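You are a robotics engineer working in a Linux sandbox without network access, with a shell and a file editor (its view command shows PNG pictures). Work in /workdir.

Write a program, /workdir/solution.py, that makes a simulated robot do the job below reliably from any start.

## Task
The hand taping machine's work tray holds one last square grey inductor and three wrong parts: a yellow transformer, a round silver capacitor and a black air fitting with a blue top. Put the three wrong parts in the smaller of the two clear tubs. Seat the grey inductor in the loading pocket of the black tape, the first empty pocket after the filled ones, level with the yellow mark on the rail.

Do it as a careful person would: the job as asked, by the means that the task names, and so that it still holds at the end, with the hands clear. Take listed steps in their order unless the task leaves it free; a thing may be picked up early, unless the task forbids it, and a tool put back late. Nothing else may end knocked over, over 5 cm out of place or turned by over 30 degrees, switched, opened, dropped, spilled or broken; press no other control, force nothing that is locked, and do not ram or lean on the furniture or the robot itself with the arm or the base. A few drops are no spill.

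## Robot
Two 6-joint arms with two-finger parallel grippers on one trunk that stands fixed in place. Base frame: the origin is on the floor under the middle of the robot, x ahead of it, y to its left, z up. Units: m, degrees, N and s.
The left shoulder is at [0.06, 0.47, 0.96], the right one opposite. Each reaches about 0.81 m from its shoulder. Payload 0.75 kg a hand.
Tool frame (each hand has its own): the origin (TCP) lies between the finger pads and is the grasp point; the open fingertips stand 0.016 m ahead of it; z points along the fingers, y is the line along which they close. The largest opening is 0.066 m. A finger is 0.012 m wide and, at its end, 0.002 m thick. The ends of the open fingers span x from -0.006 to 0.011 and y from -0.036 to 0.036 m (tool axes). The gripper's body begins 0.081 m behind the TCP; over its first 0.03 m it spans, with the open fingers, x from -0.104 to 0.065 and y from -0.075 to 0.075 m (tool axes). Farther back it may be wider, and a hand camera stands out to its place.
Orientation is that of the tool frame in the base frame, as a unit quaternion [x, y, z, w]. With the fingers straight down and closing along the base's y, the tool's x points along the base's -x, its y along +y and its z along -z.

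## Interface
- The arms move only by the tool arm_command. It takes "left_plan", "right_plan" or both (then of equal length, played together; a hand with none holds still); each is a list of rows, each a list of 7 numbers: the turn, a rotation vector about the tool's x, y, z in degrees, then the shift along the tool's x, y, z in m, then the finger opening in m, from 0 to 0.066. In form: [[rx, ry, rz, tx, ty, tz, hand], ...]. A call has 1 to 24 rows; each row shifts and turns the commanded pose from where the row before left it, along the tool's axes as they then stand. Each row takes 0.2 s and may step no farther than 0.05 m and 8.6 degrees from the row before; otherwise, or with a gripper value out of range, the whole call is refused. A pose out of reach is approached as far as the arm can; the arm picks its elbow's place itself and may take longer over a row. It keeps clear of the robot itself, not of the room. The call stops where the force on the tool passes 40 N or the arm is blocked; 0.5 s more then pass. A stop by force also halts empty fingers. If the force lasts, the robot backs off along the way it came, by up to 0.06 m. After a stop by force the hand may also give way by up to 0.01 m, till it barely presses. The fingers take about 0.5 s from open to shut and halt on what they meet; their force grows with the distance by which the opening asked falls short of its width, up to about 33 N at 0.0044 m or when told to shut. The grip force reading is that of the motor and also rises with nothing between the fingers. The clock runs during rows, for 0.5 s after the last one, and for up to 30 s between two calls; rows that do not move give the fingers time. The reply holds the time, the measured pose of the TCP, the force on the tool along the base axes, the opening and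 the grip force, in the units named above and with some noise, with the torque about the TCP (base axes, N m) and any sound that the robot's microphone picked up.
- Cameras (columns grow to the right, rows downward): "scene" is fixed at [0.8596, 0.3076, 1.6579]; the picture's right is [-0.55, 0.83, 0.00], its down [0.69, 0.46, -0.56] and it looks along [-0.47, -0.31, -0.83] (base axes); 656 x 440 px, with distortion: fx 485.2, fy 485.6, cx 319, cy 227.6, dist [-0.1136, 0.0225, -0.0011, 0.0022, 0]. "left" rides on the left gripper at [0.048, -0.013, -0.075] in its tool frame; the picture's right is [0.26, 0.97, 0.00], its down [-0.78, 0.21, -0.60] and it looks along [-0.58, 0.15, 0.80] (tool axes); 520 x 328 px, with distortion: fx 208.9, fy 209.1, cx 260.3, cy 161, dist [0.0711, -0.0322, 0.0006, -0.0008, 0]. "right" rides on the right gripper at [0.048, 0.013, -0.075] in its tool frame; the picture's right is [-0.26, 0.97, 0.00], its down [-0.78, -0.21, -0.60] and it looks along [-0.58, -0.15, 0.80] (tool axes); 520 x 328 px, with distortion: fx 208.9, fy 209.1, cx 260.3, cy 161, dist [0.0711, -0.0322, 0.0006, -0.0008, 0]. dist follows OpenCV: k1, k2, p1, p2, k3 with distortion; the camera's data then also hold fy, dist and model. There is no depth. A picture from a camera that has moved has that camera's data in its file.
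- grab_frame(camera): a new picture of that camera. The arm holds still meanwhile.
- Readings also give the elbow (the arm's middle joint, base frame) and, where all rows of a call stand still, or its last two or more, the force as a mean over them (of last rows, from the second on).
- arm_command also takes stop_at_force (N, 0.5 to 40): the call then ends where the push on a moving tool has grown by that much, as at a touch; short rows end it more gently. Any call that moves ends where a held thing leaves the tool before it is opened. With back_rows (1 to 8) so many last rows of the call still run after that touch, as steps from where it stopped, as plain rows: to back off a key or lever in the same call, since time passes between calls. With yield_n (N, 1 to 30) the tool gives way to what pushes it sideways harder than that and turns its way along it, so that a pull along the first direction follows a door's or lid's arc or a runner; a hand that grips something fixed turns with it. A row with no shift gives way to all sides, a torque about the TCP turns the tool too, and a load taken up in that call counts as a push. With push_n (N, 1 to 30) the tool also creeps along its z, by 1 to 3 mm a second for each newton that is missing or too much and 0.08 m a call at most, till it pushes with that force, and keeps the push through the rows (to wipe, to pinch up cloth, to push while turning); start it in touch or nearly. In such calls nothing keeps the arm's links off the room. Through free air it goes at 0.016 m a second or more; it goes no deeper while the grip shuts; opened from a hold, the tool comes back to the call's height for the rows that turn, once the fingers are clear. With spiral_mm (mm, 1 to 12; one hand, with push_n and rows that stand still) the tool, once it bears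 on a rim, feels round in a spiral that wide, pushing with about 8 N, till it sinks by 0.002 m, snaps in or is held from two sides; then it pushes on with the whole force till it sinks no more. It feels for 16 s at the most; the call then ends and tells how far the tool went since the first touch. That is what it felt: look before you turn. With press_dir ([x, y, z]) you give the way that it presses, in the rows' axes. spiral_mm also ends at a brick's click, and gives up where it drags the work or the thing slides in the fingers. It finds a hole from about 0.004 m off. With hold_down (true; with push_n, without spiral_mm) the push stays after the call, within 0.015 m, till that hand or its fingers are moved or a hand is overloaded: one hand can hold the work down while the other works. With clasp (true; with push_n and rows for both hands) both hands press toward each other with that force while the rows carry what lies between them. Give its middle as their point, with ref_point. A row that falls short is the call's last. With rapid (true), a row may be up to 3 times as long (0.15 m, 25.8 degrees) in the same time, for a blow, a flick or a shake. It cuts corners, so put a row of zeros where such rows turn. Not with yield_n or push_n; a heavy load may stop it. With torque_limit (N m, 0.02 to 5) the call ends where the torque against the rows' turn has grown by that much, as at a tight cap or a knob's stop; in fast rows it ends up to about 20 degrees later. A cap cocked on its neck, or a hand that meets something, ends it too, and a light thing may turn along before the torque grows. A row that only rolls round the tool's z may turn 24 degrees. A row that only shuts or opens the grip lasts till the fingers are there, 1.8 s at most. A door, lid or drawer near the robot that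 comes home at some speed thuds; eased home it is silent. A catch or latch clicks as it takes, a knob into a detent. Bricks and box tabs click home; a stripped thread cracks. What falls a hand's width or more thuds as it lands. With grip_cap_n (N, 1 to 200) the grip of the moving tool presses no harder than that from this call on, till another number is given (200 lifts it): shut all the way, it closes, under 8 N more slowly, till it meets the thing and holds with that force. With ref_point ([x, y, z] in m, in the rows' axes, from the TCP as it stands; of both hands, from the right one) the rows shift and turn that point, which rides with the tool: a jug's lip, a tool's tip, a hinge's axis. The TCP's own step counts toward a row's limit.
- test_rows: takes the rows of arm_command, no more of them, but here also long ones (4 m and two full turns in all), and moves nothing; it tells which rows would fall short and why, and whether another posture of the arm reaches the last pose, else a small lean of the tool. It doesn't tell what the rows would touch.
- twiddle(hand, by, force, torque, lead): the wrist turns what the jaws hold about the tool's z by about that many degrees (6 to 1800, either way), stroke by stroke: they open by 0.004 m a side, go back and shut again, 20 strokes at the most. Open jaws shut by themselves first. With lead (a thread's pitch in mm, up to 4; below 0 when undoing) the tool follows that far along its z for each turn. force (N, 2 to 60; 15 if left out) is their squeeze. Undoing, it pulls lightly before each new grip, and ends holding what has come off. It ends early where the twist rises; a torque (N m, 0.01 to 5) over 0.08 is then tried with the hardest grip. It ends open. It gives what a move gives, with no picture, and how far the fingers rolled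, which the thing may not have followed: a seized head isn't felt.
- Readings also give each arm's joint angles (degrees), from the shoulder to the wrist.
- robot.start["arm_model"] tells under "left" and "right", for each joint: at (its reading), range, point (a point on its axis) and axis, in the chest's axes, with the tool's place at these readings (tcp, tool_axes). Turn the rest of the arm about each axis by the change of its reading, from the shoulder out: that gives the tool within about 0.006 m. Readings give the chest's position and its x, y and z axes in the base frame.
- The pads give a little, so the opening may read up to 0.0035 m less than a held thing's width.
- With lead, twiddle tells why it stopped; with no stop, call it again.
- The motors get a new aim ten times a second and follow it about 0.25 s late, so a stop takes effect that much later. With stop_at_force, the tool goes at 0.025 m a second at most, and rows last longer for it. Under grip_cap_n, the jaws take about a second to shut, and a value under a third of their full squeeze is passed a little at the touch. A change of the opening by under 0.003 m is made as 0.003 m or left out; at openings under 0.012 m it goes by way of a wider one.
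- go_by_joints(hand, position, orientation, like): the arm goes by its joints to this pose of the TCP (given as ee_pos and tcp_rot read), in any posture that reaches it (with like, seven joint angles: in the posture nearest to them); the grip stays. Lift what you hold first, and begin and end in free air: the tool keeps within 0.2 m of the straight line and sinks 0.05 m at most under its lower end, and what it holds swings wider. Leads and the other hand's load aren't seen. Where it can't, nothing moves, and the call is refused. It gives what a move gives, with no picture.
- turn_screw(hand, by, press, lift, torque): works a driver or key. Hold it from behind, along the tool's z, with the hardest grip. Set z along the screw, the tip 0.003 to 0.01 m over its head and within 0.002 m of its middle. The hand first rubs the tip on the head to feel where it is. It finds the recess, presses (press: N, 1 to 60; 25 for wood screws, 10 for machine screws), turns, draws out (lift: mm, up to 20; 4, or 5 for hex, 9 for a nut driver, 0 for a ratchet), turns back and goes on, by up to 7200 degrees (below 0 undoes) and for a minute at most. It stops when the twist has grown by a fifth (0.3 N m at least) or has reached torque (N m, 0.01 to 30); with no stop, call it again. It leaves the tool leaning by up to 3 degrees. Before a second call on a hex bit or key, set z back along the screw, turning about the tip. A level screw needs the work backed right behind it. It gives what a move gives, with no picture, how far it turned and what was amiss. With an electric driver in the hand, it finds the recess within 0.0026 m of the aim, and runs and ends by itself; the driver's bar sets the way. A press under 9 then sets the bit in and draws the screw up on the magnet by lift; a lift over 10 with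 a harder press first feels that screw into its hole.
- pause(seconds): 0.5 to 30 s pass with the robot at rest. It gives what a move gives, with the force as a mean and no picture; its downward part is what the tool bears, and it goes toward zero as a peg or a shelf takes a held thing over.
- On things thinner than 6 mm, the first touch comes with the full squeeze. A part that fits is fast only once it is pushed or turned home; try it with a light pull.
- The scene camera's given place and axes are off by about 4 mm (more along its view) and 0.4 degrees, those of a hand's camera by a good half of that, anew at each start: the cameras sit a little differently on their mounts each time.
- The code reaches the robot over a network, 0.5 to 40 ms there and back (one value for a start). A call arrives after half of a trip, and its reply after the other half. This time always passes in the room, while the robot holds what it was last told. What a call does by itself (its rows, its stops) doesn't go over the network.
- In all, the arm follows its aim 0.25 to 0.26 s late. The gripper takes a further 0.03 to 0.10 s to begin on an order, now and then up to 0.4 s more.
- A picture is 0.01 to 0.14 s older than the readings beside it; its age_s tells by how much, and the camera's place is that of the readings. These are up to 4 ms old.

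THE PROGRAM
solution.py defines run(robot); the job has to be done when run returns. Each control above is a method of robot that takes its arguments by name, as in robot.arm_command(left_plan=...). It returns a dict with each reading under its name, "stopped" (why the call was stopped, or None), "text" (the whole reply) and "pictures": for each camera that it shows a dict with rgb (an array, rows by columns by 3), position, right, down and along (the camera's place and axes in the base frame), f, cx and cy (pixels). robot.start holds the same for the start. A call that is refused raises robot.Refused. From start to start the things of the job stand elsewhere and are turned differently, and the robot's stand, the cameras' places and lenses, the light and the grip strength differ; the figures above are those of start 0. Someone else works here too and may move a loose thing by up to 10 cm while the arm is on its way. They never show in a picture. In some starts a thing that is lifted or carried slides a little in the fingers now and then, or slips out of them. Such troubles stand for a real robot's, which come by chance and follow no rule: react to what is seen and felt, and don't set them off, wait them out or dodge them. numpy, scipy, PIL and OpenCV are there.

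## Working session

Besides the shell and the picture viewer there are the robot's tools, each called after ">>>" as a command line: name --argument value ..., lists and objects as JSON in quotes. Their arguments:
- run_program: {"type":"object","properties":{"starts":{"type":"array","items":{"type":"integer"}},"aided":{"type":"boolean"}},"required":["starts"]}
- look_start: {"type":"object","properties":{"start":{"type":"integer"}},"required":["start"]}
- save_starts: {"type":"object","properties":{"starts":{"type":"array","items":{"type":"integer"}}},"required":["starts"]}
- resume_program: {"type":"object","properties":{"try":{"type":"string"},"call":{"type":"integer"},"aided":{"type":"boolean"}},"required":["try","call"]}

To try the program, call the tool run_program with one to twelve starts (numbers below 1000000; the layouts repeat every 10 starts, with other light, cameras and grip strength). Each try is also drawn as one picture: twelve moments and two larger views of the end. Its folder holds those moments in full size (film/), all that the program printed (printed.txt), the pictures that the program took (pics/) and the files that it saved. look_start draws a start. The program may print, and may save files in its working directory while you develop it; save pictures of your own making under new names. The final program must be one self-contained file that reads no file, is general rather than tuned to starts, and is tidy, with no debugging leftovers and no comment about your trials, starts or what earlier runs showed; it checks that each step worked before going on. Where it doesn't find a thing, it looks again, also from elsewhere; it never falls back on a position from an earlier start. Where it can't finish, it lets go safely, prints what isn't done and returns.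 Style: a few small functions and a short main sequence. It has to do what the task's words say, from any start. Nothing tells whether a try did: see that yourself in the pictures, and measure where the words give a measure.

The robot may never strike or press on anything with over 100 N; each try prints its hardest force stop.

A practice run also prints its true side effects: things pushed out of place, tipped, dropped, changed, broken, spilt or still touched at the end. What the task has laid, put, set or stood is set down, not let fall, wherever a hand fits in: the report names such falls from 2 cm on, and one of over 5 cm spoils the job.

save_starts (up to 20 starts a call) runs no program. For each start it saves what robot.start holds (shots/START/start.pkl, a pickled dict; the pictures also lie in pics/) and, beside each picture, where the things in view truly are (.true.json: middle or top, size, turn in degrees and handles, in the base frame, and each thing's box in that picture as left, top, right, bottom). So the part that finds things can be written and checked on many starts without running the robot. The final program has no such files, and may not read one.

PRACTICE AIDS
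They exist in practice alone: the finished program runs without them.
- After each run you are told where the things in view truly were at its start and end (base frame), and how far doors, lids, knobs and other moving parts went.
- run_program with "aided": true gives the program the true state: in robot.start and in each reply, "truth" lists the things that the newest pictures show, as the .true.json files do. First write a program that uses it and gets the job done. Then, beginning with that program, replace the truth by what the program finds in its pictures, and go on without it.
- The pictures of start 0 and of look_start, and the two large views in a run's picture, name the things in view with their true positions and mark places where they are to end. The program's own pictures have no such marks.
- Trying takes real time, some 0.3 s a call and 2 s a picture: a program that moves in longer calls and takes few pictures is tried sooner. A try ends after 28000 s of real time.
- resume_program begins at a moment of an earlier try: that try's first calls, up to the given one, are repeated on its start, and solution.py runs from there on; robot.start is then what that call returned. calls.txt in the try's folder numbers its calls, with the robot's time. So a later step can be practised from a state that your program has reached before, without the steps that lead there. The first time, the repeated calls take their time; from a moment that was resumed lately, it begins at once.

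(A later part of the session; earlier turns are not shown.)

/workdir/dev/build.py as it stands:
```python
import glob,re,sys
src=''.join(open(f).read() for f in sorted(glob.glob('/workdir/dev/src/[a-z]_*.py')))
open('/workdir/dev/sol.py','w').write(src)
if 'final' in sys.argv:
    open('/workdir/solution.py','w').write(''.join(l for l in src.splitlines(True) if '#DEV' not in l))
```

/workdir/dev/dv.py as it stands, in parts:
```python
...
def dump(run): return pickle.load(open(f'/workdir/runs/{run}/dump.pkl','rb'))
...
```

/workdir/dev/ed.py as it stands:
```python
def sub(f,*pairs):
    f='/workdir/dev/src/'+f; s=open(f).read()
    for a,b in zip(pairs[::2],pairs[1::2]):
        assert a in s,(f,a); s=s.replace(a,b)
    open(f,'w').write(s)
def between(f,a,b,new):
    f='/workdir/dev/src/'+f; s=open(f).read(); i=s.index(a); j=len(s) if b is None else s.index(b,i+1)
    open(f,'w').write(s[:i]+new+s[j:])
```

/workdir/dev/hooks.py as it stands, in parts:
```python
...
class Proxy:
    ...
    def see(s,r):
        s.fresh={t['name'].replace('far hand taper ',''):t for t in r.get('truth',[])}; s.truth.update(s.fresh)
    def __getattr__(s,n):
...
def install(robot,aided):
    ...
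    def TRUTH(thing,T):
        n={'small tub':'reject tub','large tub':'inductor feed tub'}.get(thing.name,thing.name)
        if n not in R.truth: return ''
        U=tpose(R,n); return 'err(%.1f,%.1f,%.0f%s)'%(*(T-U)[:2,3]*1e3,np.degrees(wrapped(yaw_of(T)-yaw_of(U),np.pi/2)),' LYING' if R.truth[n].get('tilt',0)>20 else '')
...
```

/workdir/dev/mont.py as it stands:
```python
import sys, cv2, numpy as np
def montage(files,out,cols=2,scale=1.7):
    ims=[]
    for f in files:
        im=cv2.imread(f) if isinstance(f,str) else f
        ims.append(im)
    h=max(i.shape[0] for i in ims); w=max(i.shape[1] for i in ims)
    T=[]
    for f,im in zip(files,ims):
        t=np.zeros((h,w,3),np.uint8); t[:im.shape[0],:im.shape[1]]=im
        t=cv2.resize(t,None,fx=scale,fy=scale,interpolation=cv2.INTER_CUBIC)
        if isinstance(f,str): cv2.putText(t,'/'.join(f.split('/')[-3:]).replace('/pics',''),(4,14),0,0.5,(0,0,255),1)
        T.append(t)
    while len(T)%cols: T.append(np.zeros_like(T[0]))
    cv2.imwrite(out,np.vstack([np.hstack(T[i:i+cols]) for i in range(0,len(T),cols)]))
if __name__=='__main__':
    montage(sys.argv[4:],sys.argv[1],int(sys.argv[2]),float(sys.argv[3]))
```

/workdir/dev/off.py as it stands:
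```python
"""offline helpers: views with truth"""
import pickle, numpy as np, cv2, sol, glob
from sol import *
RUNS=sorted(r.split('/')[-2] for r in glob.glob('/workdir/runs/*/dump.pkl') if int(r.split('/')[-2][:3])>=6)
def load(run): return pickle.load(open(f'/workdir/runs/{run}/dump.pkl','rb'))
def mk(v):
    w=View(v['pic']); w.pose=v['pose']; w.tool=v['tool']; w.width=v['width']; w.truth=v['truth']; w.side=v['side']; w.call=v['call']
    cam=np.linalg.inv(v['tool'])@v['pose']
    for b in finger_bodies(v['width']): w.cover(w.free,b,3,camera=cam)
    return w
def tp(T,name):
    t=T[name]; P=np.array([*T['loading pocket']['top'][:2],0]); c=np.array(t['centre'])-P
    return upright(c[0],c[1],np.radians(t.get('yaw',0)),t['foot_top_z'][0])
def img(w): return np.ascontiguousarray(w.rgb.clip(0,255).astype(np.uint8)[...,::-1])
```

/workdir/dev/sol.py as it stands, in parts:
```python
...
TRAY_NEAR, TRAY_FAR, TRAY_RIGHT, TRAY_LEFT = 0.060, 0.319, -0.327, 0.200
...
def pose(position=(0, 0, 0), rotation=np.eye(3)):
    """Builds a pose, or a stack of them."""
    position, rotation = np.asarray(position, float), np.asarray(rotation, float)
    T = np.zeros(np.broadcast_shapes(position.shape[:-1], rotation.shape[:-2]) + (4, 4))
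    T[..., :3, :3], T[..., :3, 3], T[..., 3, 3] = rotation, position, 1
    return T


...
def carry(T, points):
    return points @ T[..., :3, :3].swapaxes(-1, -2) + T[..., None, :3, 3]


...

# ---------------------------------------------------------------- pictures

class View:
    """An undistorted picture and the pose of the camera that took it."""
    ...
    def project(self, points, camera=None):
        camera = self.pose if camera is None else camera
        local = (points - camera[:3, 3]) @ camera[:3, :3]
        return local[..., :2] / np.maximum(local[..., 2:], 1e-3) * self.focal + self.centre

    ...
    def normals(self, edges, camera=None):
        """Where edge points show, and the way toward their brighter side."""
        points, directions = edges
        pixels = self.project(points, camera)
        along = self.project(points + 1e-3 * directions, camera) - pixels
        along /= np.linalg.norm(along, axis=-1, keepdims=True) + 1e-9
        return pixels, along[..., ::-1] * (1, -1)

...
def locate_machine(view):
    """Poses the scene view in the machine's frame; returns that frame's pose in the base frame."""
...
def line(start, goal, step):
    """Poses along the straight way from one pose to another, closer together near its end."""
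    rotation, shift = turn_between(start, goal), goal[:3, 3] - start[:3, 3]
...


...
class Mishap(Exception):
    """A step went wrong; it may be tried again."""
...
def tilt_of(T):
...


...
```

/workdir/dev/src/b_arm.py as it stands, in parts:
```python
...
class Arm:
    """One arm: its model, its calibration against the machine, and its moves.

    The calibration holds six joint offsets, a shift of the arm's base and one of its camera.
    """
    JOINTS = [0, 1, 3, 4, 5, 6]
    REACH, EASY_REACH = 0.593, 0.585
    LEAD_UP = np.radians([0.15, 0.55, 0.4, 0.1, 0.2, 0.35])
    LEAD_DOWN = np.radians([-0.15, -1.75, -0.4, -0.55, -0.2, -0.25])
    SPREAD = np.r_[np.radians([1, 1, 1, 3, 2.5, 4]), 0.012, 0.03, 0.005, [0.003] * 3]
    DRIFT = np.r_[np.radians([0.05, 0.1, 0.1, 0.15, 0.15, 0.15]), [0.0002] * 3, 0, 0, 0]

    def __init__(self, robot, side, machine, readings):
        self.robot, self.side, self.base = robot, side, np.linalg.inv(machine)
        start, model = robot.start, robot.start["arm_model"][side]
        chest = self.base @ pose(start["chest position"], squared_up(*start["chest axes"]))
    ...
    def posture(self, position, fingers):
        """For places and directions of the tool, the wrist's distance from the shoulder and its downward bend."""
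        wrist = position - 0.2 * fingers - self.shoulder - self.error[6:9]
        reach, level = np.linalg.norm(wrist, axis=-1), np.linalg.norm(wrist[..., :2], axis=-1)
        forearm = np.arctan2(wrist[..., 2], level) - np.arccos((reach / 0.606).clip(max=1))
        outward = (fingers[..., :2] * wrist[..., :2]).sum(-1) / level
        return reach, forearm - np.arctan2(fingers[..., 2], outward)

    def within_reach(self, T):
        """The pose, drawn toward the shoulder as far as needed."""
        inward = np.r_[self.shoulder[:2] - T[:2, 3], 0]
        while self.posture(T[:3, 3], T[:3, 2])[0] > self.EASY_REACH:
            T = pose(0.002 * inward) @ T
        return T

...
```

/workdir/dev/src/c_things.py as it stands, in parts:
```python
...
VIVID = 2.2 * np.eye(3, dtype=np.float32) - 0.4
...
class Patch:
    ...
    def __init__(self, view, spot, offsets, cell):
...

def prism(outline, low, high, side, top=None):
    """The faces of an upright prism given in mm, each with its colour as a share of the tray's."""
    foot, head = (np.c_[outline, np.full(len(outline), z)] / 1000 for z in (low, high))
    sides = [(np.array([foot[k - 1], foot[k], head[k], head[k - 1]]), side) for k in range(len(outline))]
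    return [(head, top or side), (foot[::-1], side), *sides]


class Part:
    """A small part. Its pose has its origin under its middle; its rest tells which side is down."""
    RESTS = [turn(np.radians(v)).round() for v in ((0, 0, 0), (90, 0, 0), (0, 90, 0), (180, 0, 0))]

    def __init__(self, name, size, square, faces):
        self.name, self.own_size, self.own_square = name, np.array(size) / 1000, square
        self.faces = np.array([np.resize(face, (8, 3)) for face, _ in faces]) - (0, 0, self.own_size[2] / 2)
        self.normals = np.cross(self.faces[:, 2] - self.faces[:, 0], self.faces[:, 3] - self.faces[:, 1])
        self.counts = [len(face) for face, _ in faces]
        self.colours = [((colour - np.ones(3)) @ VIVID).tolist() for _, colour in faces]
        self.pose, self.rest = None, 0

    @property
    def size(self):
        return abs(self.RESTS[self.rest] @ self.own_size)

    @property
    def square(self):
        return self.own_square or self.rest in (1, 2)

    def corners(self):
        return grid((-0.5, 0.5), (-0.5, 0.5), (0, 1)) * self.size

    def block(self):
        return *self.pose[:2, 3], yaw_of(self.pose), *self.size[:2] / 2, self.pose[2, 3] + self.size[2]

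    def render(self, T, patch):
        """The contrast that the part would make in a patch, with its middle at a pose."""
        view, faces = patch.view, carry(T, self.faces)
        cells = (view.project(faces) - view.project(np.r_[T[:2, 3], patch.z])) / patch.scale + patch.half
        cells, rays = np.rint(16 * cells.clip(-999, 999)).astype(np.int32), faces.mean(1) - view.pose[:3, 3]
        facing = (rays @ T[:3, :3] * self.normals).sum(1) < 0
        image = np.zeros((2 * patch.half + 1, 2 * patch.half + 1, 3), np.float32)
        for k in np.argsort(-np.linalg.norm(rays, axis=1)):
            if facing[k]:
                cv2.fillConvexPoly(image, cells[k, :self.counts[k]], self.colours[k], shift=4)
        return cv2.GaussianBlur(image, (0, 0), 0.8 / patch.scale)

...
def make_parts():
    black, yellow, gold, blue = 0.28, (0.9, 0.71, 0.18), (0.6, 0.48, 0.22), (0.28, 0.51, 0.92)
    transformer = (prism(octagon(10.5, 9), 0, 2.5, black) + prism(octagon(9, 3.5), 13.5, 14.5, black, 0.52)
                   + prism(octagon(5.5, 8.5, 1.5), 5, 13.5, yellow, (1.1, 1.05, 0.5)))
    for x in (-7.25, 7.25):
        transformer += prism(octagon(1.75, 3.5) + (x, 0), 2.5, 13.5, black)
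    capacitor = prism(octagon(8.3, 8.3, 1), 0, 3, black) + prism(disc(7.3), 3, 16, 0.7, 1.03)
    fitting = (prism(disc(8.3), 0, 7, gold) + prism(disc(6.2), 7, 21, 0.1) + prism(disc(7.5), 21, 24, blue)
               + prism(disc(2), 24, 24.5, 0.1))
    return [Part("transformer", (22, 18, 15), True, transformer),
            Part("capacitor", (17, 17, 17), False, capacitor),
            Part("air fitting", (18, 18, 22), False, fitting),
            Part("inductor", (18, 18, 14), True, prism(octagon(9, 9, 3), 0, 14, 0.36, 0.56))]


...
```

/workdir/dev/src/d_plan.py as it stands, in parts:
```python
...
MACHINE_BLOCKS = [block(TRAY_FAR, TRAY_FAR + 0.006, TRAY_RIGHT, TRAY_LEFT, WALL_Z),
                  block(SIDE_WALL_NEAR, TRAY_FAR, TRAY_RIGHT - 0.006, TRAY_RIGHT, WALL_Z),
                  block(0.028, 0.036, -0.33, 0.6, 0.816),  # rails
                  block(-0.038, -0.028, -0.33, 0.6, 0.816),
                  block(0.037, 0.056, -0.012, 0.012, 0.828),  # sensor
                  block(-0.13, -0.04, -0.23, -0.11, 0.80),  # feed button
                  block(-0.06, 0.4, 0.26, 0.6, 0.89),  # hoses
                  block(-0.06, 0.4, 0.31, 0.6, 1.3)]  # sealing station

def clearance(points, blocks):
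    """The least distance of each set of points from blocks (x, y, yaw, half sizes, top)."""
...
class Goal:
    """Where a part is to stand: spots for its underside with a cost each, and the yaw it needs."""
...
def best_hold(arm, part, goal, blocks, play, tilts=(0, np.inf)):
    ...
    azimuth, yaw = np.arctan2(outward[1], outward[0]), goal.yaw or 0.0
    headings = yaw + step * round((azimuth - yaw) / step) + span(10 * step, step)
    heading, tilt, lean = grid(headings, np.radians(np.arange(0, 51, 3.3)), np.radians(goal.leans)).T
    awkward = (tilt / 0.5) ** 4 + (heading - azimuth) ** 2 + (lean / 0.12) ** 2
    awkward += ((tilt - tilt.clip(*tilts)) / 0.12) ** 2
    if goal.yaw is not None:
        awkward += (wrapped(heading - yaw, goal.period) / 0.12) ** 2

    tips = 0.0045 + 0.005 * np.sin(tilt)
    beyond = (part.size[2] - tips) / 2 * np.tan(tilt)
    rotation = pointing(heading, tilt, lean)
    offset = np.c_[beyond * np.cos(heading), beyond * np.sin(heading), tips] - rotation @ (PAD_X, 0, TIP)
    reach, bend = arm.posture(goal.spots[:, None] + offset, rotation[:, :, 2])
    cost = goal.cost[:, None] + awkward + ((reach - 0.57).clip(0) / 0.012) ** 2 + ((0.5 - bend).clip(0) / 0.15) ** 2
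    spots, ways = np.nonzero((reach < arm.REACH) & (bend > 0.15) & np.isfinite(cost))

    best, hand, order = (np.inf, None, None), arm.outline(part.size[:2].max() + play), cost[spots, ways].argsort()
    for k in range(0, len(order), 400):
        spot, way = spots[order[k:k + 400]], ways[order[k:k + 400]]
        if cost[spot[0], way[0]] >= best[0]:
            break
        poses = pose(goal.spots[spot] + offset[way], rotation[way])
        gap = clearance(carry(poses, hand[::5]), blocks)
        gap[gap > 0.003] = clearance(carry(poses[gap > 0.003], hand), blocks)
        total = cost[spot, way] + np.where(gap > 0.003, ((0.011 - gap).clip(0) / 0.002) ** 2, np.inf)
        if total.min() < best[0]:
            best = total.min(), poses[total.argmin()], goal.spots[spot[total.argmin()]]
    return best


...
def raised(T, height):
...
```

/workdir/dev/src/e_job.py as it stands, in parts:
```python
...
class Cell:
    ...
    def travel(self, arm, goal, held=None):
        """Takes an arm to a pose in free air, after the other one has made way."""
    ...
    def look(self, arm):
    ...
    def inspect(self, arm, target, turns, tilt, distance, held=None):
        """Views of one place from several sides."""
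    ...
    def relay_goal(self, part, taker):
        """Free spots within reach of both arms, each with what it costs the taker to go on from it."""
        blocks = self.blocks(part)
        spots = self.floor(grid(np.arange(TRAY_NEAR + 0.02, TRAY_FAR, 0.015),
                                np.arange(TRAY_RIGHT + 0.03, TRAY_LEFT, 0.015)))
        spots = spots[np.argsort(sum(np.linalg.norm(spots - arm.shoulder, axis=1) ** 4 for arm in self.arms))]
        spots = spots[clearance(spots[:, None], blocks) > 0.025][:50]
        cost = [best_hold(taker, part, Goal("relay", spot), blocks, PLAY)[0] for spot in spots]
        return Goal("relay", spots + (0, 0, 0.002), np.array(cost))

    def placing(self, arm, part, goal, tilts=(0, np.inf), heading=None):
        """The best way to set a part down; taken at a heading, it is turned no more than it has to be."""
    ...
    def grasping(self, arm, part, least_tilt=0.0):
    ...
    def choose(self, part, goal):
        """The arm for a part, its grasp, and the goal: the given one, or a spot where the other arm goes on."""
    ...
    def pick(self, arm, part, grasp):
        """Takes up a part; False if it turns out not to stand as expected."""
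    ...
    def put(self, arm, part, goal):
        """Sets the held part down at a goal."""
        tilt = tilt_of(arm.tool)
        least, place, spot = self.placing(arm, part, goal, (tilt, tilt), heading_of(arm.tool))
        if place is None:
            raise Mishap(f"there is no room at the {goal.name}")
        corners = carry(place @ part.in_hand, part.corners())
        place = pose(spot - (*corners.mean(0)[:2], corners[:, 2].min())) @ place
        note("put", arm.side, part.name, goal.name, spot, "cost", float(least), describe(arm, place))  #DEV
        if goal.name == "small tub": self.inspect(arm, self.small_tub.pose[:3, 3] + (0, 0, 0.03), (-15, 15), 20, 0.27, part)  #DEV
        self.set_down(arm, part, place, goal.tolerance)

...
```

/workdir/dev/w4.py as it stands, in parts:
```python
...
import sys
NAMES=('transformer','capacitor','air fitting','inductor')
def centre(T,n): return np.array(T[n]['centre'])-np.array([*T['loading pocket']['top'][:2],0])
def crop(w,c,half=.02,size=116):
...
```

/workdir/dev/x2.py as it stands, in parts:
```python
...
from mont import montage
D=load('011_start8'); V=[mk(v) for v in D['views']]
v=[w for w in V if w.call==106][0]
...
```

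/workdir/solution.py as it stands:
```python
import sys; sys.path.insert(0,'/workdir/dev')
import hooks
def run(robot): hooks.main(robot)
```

View /tmp/a.png

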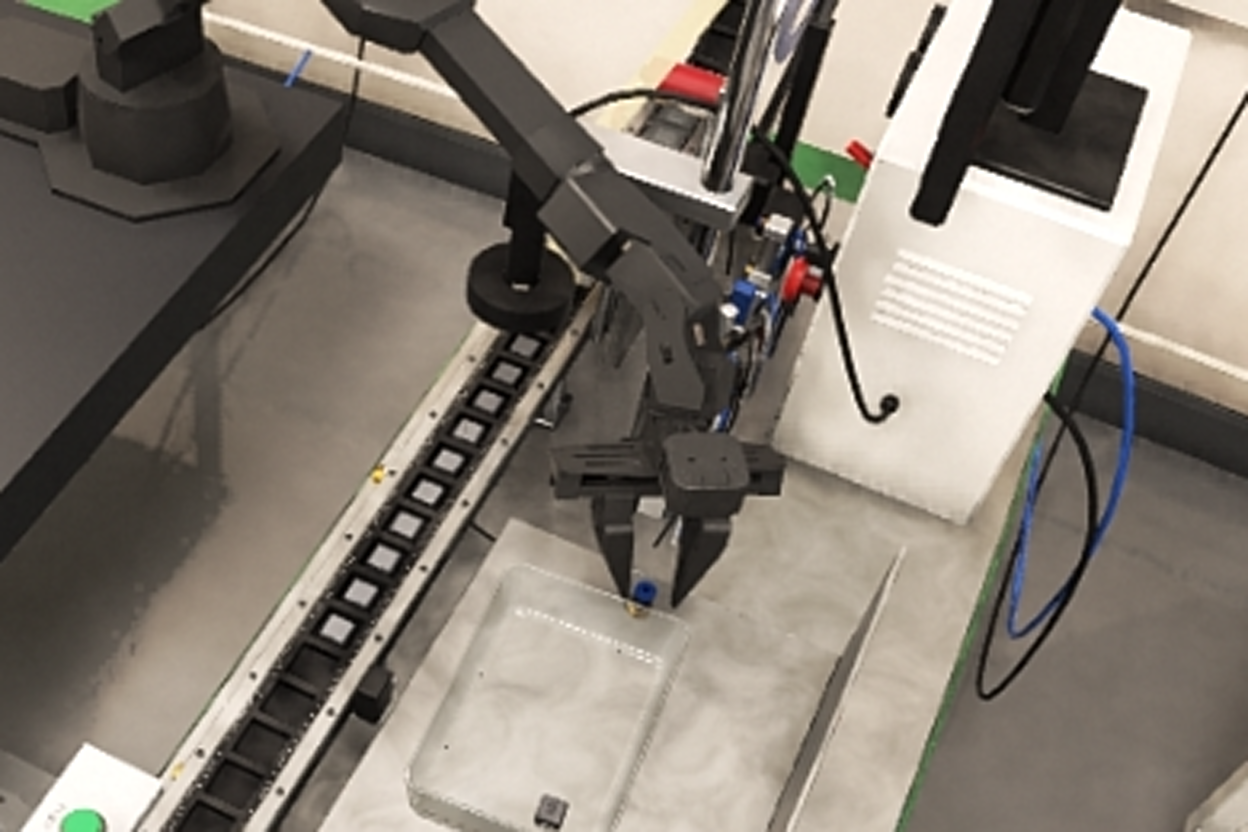

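```bash
cd /workdir/dev; cat > x4.py <<'E'
from w4 import *
from mont import montage
ims=[]
for run in ('011_start8','011_start13'):
    D=load(run); w=View(D['start']['pictures']['scene']); M=locate_machine(w); print(run,M[:2,3],w.pose[:3,3])
    c=w.project(np.array([0.03,.33,1.0])).astype(int); S=4
    x0,y0=max(c[0]-85,0),max(c[1]-75,0)
    im=cv2.resize(img(w)[y0:y0+190,x0:x0+170],None,fx=S,fy=S,interpolation=cv2.INTER_CUBIC)
    def P(p): return tuple(((w.project(np.array(p,float))-(x0,y0)+.5)*S).astype(int))
    for y in (.3,.33,.36):
        cv2.line(im,P((0,y,.815)),P((0,y,1.15)),(0,0,255),1)
    for z in np.arange(.85,1.16,.05):
        cv2.line(im,P((0,.3,z)),P((0,.36,z)),(0,255,0),1); cv2.putText(im,'%.2f'%z,tuple(np.array(P((0,.3,z)))-(40,0)),0,.45,(0,255,255),1)
    ims.append(im)
montage(ims,'/tmp/a.png',2,1)
import json
for s in range(10):
    T={t['name'].replace('far hand taper ',''):t for f in glob.glob(f'/workdir/shots/{s}/pics/*.true.json') for t in (lambda j: j if isinstance(j,list) else j.get('things',j))(json.load(open(f)))}
    P=np.array(T['loading pocket']['top'][:2]); print(s,P,{n[:3]:(np.array(T[n]['centre'][:2])-P).round(3).tolist() for n in NAMES+('reject tub',) if n in T})
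E
python3 x4.py
```

```text
011_start8 [0.44347791 0.05119289] [ 0.26227329 -0.5016446   1.64203103]
011_start13 [0.38479302 0.16128602] [ 0.73644749 -0.21696669  1.39806155]
0 [0.39 0.16] {'tra': [0.105, -0.195], 'cap': [0.072, -0.263], 'air': [0.2, 0.129], 'ind': [0.152, -0.059], 'rej': [0.226, -0.224]}
1 [0.39 0.16] {'tra': [0.111, -0.131], 'cap': [0.083, -0.26], 'air': [0.192, 0.166], 'ind': [0.189, -0.038], 'rej': [0.23, -0.167]}
2 [0.39 0.11] {'tra': [0.104, -0.258], 'cap': [0.072, -0.215], 'air': [0.165, 0.137], 'ind': [0.152, -0.059], 'rej': [0.221, -0.246]}
3 [0.39 0.16] {'tra': [0.09, -0.241], 'cap': [0.132, -0.221], 'air': [0.08, 0.182], 'ind': [0.189, -0.017], 'rej': [0.245, -0.184]}
4 [0.39 0.11] {'tra': [0.078, -0.147], 'cap': [0.078, -0.208], 'air': [0.192, 0.193], 'ind': [0.152, -0.058], 'rej': [0.22, -0.194]}
5 [0.39 0.11] {'tra': [0.129, -0.188], 'cap': [0.131, -0.298], 'air': [0.149, 0.141], 'ind': [0.159, -0.058], 'rej': [0.215, -0.225]}
6 [0.39 0.11] {'tra': [0.151, -0.236], 'cap': [0.1, -0.183], 'air': [0.172, 0.185], 'ind': [0.189, -0.024], 'rej': [0.245, -0.191]}
7 [0.39 0.16] {'tra': [0.126, -0.164], 'cap': [0.077, -0.239], 'air': [0.186, 0.131], 'ind': [0.16, -0.058], 'rej': [0.216, -0.225]}
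8 [0.44 0.06] {'tra': [0.097, -0.138], 'cap': [0.14, -0.243], 'air': [0.178, 0.164], 'ind': [0.189, -0.026], 'rej': [0.231, -0.2]}
9 [0.39 0.11] {'tra': [0.081, -0.219], 'cap': [0.075, -0.097], 'air': [0.068, 0.181], 'ind': [0.189, -0.016], 'rej': [0.256, -0.214]}
```

View /tmp/a.png

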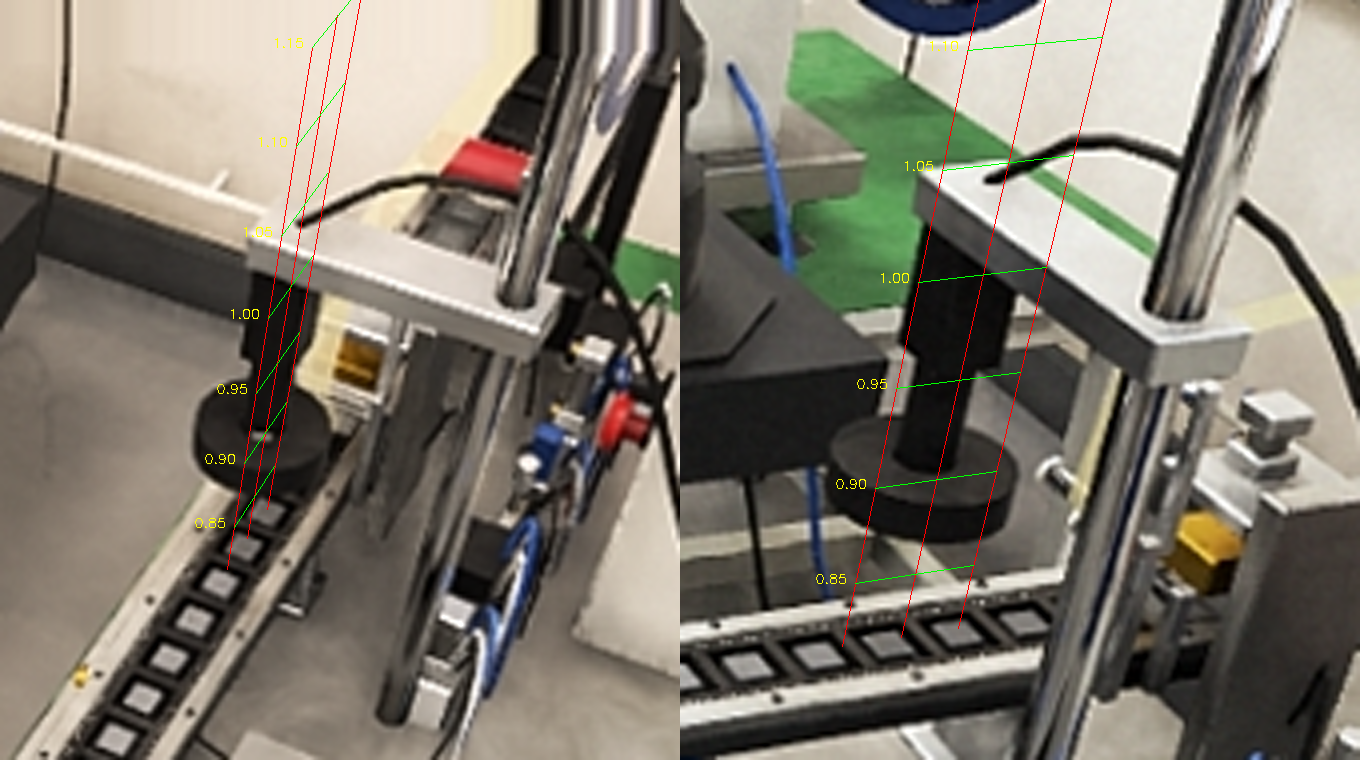

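```bash
cd /workdir/dev; cat > x5.py <<'E'
from w4 import *
D=load('011_start13'); V=[mk(v) for v in D['views']]
print([(i,w.call,w.side[0]) for i,w in enumerate(V)])
T=V[-1].truth; c=centre(T,'capacitor'); print(c,T['capacitor'])
rows=[]
for p,rng in ((c,range(25,44)),((.306,.092,.804),range(25,44)),((.313,.212,.804),range(25,44)),((.287,-.312,.804),range(25,44)),((.281,-.252,.804),range(25,44)),((.102,-.031,.804),range(25,44))):
    p=np.array(p); ok=[V[i] for i in rng if V[i].at(cv2.erode(V[i].free,np.ones((7,7))),V[i].project(p[None]))[0] and V[i].width>.03]
    ok=sorted(ok,key=lambda w:np.linalg.norm(p-w.pose[:3,3]))[:8]
    ims=[]
    for w in ok:
        im=crop(w,p,.028,170)[0]; cv2.putText(im,'c%d %.2f'%(w.call,np.linalg.norm(p-w.pose[:3,3])),(2,12),0,.42,(0,0,255),1); ims.append(im)
    rows.append(np.hstack(ims+[np.zeros((170,170,3),np.uint8)]*(8-len(ims))))
cv2.imwrite('/tmp/a.png',np.vstack(rows))
E
python3 x5.py
```

```text
[(0, 5, 'l'), (1, 8, 'l'), (2, 11, 'l'), (3, 14, 'l'), (4, 17, 'l'), (5, 22, 'r'), (6, 25, 'r'), (7, 28, 'r'), (8, 31, 'r'), (9, 34, 'r'), (10, 36, 'r'), (11, 38, 'r'), (12, 42, 'r'), (13, 45, 'r'), (14, 48, 'r'), (15, 50, 'r'), (16, 53, 'r'), (17, 58, 'r'), (18, 60, 'r'), (19, 63, 'r'), (20, 66, 'r'), (21, 68, 'r'), (22, 72, 'r'), (23, 75, 'r'), (24, 78, 'r'), (25, 81, 'r'), (26, 84, 'r'), (27, 90, 'r'), (28, 93, 'r'), (29, 96, 'r'), (30, 102, 'l'), (31, 107, 'l'), (32, 110, 'l'), (33, 113, 'l'), (34, 116, 'l'), (35, 118, 'l'), (36, 123, 'r'), (37, 126, 'r'), (38, 129, 'r'), (39, 132, 'r'), (40, 135, 'r'), (41, 140, 'l'), (42, 142, 'l'), (43, 146, 'l'), (44, 151, 'l'), (45, 154, 'l'), (46, 158, 'l'), (47, 165, 'r'), (48, 167, 'r'), (49, 171, 'r'), (50, 174, 'r'), (51, 177, 'r'), (52, 180, 'r'), (53, 183, 'r'), (54, 189, 'r'), (55, 191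, 'r'), (56, 194, 'r'), (57, 199, 'l'), (58, 201, 'l'), (59, 205, 'l'), (60, 209, 'l'), (61, 212, 'l'), (62, 217, 'l'), (63, 219, 'l'), (64, 222, 'l')]
[ 0.234 -0.197  0.808] {'name': 'capacitor', 'centre': [0.624, -0.037, 0.808], 'size': [0.017, 0.017, 0.017], 'yaw': 28.0, 'tilt': 92, 'foot_top_z': [0.799, 0.817]}
```

View /tmp/a.png

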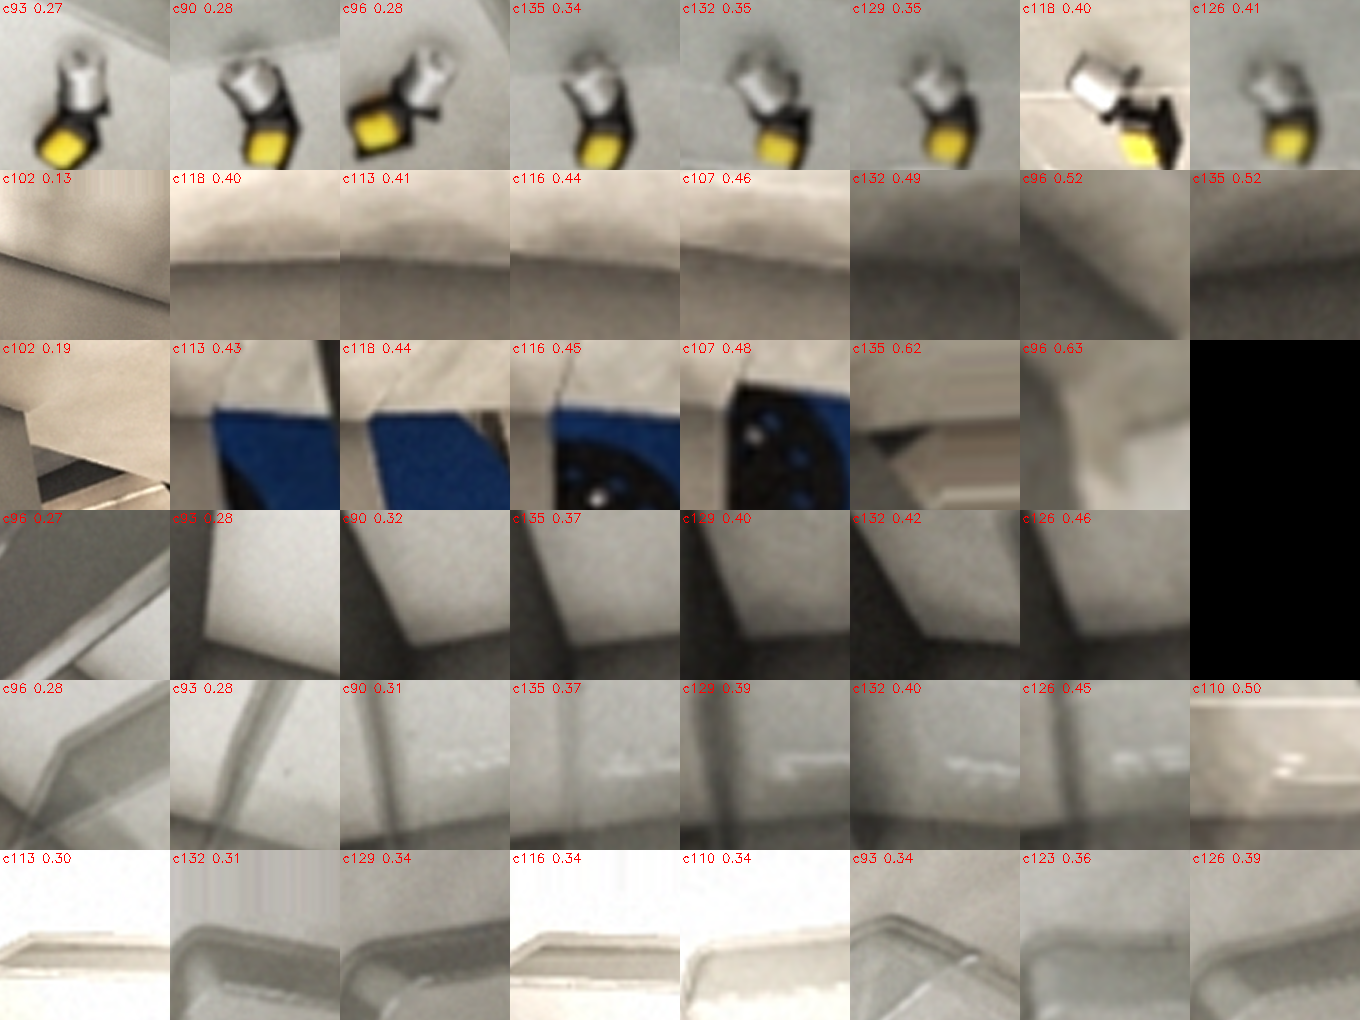

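```bash
cd /workdir/dev; cat w7.py; cat > x6.py <<'E'
from w4 import *
# view sets: surveys (10 views with open hand) and tub checks
import pickle
def sets(run):
    D=load(run); V=D['views']; out=[]; i=0
    n=10 if int(run[:3])>=9 else 8
    out.append(list(range(n)))
    for i in range(n,len(V)-2):
        w=V[i:i+3]
        if all(x['width']>.06 for x in w) and V[i-1]['width']<.03 and V[i-1]['width']>.005:
            T=w[0]['truth']; tub=centre(T,'reject tub')
            if np.linalg.norm((V[i-1]['tool'][:3,3]-tub)[:2])<.07 and V[i-1]['tool'][2,3]<.86 and len({x['side'] for x in w})==1 and int(run[:3])>10: out.append([i,i+1,i+2])
    for i in range(n,len(V)-9):
        w=V[i:i+10]
        if all(x['width']>.06 for x in w) and ''.join(x['side'][0] for x in w)=='lllllrrrrr' and len(out)<7: out.append(list(range(i,i+10)))
    return [[V[i] for i in s] for s in out]
if __name__=='__main__':
    S={}
    for run in RUNS:
        for k,s in enumerate(sets(run)): S[run,k]=s; print(run,k,len(s),s[0]['call'],{n[:3]:s[-1]['truth'][n].get('tilt',0) for n in NAMES if s[-1]['truth'][n].get('tilt',0)>20})
    pickle.dump(S,open('/tmp/sets.pkl','wb'))
E
python3 x6.py
```

```text
from off import *
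import time,sys,hooks,os
os.chdir('/tmp')
class C(Cell):
    def __init__(s): s.parts=make_parts(); s.tubs=s.small_tub,s.large_tub=make_tubs()
def tr(T):
    def TRUTH(thing,P):
        n={'small tub':'reject tub','large tub':'inductor feed tub'}.get(thing.name,thing.name)
        U=tp(T,n); return 'err(%.1f,%.1f,%.0f)'%(*(P-U)[:2,3]*1e3,np.degrees(wrapped(yaw_of(P)-yaw_of(U),np.pi/2)))
    return TRUTH
if __name__=='__main__':
  for run in (sys.argv[1:] or RUNS[:12]):
    D=load(run); V=[mk(v) for v in D['views'][:8 if run<'009' else 10]]; T=V[-1].truth; c=C(); t=time.time(); out=[]
    sol.note=lambda *a: out.append(' '.join(str(x) for x in a if isinstance(x,str)).replace('  see ','')); sol.TRUTH=tr(T)
    c.small_tub.pose=tp(T,'reject tub'); c.large_tub.pose=tp(T,'inductor feed tub')
    print(run[-7:],c.find_parts(V,c.parts),' | '.join(out),'%.0fs'%(time.time()-t))
006_start5 0 8 3 {}
007_start1 0 8 3 {}
007_start5 0 8 3 {}
007_start8 0 8 3 {}
008_start10 0 8 3 {}
008_start12 0 8 3 {}
008_start13 0 8 3 {}
008_start14 0 8 3 {}
008_start16 0 8 3 {}
008_start17 0 8 3 {}
008_start19 0 8 3 {}
008_start21 0 8 3 {}
010_start10 0 10 5 {}
010_start10 1 10 359 {}
010_start13 0 10 5 {}
010_start13 1 10 89 {}
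010_start21 0 10 5 {}
010_start21 1 10 87 {}
010_start21 2 10 256 {}
010_start21 3 10 344 {}
010_start8 0 10 5 {}
011_start10 0 10 5 {}
011_start10 1 3 60 {}
011_start10 2 3 93 {}
011_start10 3 10 142 {'air': 96}
011_start10 4 10 174 {'air': 96}
011_start10 5 10 207 {'air': 96}
011_start10 6 10 241 {'air': 96}
011_start13 0 10 5 {}
011_start13 1 3 58 {'tra': 90}
011_start13 2 3 90 {'tra': 90, 'cap': 92}
011_start13 3 3 189 {'tra': 90, 'cap': 92, 'air': 96}
011_start13 4 10 107 {'tra': 90, 'cap': 92}
011_start21 0 10 5 {}
011_start21 1 3 63 {}
011_start21 2 3 137 {'cap': 92}
011_start21 3 3 173 {'cap': 92}
011_start21 4 10 80 {}
011_start8 0 10 5 {}
011_start8 1 3 60 {}
011_start8 2 3 92 {}
011_start8 3 3 157 {'air': 96}
```

```bash
cd /workdir/dev; python3 - <<'E'
from ed import *
sub('d_plan.py',"""                  block(-0.06, 0.4, 0.26, 0.6, 0.89),  # hoses
                  block(-0.06, 0.4, 0.31, 0.6, 1.3)]  # sealing station""",
"""                  block(-0.05, 0.4, 0.27, 0.6, 0.91),  # ring light and hoses
                  block(-0.025, 0.14, 0.303, 0.35, 1.037),  # camera bracket
                  block(0.10, 0.14, 0.305, 0.35, 1.4),  # its column
                  block(-0.04, 0.4, 0.39, 0.6, 1.3)]  # sealing station""",
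"    tips = 0.0045 + 0.005 * np.sin(tilt)","    tips = part.grip_height + 0.005 * np.sin(tilt)",
"""        gap = clearance(carry(poses, hand[::5]), blocks)
        gap[gap > 0.003] = clearance(carry(poses[gap > 0.003], hand), blocks)
""","""        gap = clearance(carry(poses, hand[::5]), blocks)
        clear = poses[gap > 0.003]
        gap[gap > 0.003] = np.minimum(clearance(carry(clear, hand), blocks),
                                      clearance(arm.forearm(clear), MACHINE_BLOCKS) - arm.FOREARM_RADIUS)
""")
sub('b_arm.py',"    REACH, EASY_REACH = 0.593, 0.585\n","    LINK, HAND, FOREARM_RADIUS, REACH, EASY_REACH = 0.303, 0.2, 0.046, 0.593, 0.585\n",
"position - 0.2 * fingers","position - self.HAND * fingers","(reach / 0.606)","(reach / (2 * self.LINK))",
"    def within_reach(self",'''    def forearm(self, poses):
        """For a stack of poses of the tool, points from the elbow to the wrist."""
        wrist = poses[:, None, :3, 3] - self.HAND * poses[:, None, :3, 2]
        halfway = (wrist + self.shoulder) / 2
        rise = np.sqrt((self.LINK ** 2 - np.square(wrist - halfway).sum(2, keepdims=True)).clip(0))
        return wrist + np.linspace(0, 1, 12)[:, None] * (halfway + rise * (0, 0, 1) - wrist)

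    def within_reach(self''')
between('c_things.py',"def prism(","class Part",'''def prism(outline, low, high, side, top=None):
    """The faces of an upright prism given in mm, with their colours turned sideways and up, as shares of the tray's."""
    foot, head = (np.c_[outline, np.full(len(outline), z)] / 1000 for z in (low, high))
    sides = [np.array([foot[k - 1], foot[k], head[k], head[k - 1]]) for k in range(len(outline))]
    return [(face, side + np.zeros(3), (top or side) + np.zeros(3)) for face in (head, foot[::-1], *sides)]


''')
between('c_things.py',"    def __init__(self, name, size, square, faces):","    @property\n    def size",'''    def __init__(self, name, size, square, faces, foot=0.0):
        self.name, self.own_size, self.own_square, self.foot = name, np.array(size) / 1000, square, foot / 1000
        outlines, *colours = zip(*faces)
        self.faces = np.array([np.resize(outline, (8, 3)) for outline in outlines]) - (0, 0, self.own_size[2] / 2)
        self.normals = np.cross(self.faces[:, 2] - self.faces[:, 0], self.faces[:, 3] - self.faces[:, 1])
        self.normals /= np.linalg.norm(self.normals, axis=1, keepdims=True)
        self.counts = [len(outline) for outline in outlines]
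        self.dim, self.lit = (np.array(colours) - 1) @ VIVID
        self.pose, self.rest = None, 0

''')
sub('c_things.py',"    def corners(self):",'''    @property
    def grip_height(self):
        """How far up the fingertips stay: off the floor, and above a wider foot."""
        return 0.0045 + self.foot * (self.rest == 0)

    def corners(self):''',
"""        facing = (rays @ T[:3, :3] * self.normals).sum(1) < 0
""","""        normals = self.normals @ T[:3, :3].T
        facing, colours = (rays * normals).sum(1) < 0, self.dim + normals[:, 2:].clip(0) * (self.lit - self.dim)
""","self.colours[k], shift","colours[k].tolist(), shift",
'False, capacitor)','False, capacitor, foot=2.5)','False, fitting)','False, fitting, foot=7)')
sub('e_job.py','''        if goal.name == "small tub": self.inspect(arm, self.small_tub.pose[:3, 3] + (0, 0, 0.03), (-15, 15), 20, 0.27, part)  #DEV
''','''        if goal.name == "small tub": self.travel(arm, raised(place, 0.905), part); self.look(arm)  #DEV
''',
"""        return Goal("relay", spots + (0, 0, 0.002), np.array(cost))""",
"""        near_edge = ((TRAY_NEAR + 0.06 - spots[:, 0]).clip(0) / 0.02) ** 2
        return Goal("relay", spots + (0, 0, 0.002), cost + near_edge)""")
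E
python3 build.py; cat u6.py
```

```text
from sol import *
import geo,hooks,time,sol
class Fk:
    Refused=Exception
    def __init__(s,st): s.start=st
for i in range(10):
    st=geo.start(i); T=geo.truth(i); R=Fk(st); R.truth=T; P=T['loading pocket']['top']
    sol.locate_machine=lambda v: upright(P[0],P[1],0)
    c=Cell(R); c.small_tub.pose=hooks.tpose(R,'reject tub'); c.large_tub.pose=hooks.tpose(R,'inductor feed tub')
    for p in c.parts: p.pose=hooks.tpose(R,p.name)
    t=time.time(); out=[]
    for p in c.parts:
        for leg in range(3):
            g0=c.pocket_goal() if p.name=='inductor' else c.tub_goal()
            arm,G,g=c.choose(p,g0); tilt=tilt_of(G); l,Q,spot=c.placing(arm,p,g,(tilt,tilt),heading_of(G))
            p.pose=upright(*spot[:2],yaw_of(Q),c.floor(spot[None])[0,2])
            out.append(f"{p.name[:3]} {arm.side[0]} {describe(arm,G)[:-10]}>{g.name[0]} {l:.0f} {describe(arm,Q)[:-7]} g{(spot[2]-p.pose[2,3])*1e3:.0f}")
            if g is g0: break
    print(i,' | '.join(out),f'{time.time()-t:.0f}s')
```

```bash
cd /workdir/dev; time python3 u6.py 2>&1 | tail -12
```

```text
0 tra r h8 t26 >s 15 h68 t30 l-10 g9 | cap r h8 t33>s 16 h60 t40 l-10 g3 | air l h-75 t23 >r 1 h-52 t23 l0 g2 | air r h45 t33>s 20 h90 t36 l-10 g9 | ind l h-76 t26 >p 2 h-82 t23 l0 g11 12s
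1 tra r h17 t33>s 33 h0 t36 l20 g9 | cap r h23 t30>s 57 h8 t33 l10 g28 | air l h-7 t30>s 43 h-15 t43 l-20 g15 | ind l h-76 t26 >p 2 h-82 t23 l0 g11 10s
2 tra r h-37 t26>s 2 h53 t26 l0 g3 | cap r h30 t13>s 5 h68 t13 l-10 g3 | air l h-52 t30>r 3 h-67 t30 l0 g2 | air r h45 t30 >s 5 h0 t33 l0 g3 | ind l h-76 t26 >p 2 h-82 t23 l0 g11 4s
3 tra r h47 t30 >s 43 h0 t40 l20 g15 | cap r h75 t40>s 47 h-7 t50 l10 g15 | air l h38 t40>s 71 h-37 t43 l-0 g28 | ind l h-76 t26 >p 2 h-82 t23 l0 g11 9s
4 tra r h87 t23>s 5 h75 t26 l-10 g3 | cap r h23 t30>s 9 h8 t30 l10 g3 | air l h30 t26>r 4 h-67 t30 l0 g2 | air r h15 t36>s 11 h15 t43 l-0 g3 | ind l h-76 t26 >p 2 h-82 t23 l0 g11 7s
5 tra r h-3 t26>s 3 h0 t30 l0 g3 | cap r h15 t26>s 5 h8 t30 l10 g3 | air l h-52 t30>r 4 h-52 t33 l0 g2 | air r h45 t13>s 8 h0 t13 l10 g3 | ind l h-76 t26 >p 2 h-82 t23 l0 g11 6s
6 tra r h-36 t30 >s 10 h-7 t33 l10 g3 | cap r h68 t33 >s 21 h8 t40 l10 g9 | air l h8 t30>r 1 h-45 t26 l0 g2 | air r h45 t23 >s 19 h8 t26 l20 g9 | ind l h-76 t30>p 3 h-82 t26 l-0 g11 11s
7 tra r h9 t30>s 9 h8 t30 l10 g3 | cap r h8 t36>s 19 h75 t43 l-10 g9 | air l h-60 t36>s 81 h-15 t46 l-20 g28 | ind l h-76 t26 >p 2 h-82 t23 l0 g11 10s
8 tra r h70 t30 >s 8 h-7 t33 l10 g3 | cap r h0 t36>s 20 h-7 t36 l20 g3 | air l h-22 t40>r 6 h-37 t40 l-0 g2 | air r h38 t33>s 19 h-15 t40 l-0 g9 | ind l h-69 t50>p 11 h-82 t36 l0 g11 10s
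9 tra r h29 t26>s 10 h-7 t33 l10 g3 | cap r h15 t30 >s 22 h0 t36 l20 g3 | air l h8 t23 >r 1 h-60 t23 l-0 g2 | air r h45 t23 >s 19 h0 t23 l10 g9 | ind l h-76 t26 >p 2 h-82 t23 l0 g11 11s
real	1m29.781s
user	1m29.681s
sys	0m0.201s
```

```bash
cd /workdir/dev; python3 - <<'E'
from ed import *
between('e_job.py',"    def choose(self","    def pick(self",'''    def choose(self, part, goal):
        """The arm for a part, its grasp, and the goal: the given one, or a spot where the other arm goes on."""
        direct = {arm: self.placing(arm, part, goal)[0] for arm in self.arms}
        taker = min(direct, key=direct.get)
        relayed = direct[taker] + 30
        costs = {arm: self.grasping(arm, part)[0] + min(direct[arm], relayed) for arm in self.arms}
        arm = min(costs, key=costs.get)
        if costs[arm] == np.inf:
            raise Mishap("no hand can reach it")
        goal = self.relay_goal(part, taker) if direct[arm] > relayed else goal
        place = self.placing(arm, part, goal)[1]
        if place is None:
            raise Mishap("the hands have no free spot in common")
        return arm, self.grasping(arm, part, tilt_of(place))[1], goal

''')
E
python3 build.py
```

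```text
(no output)
```

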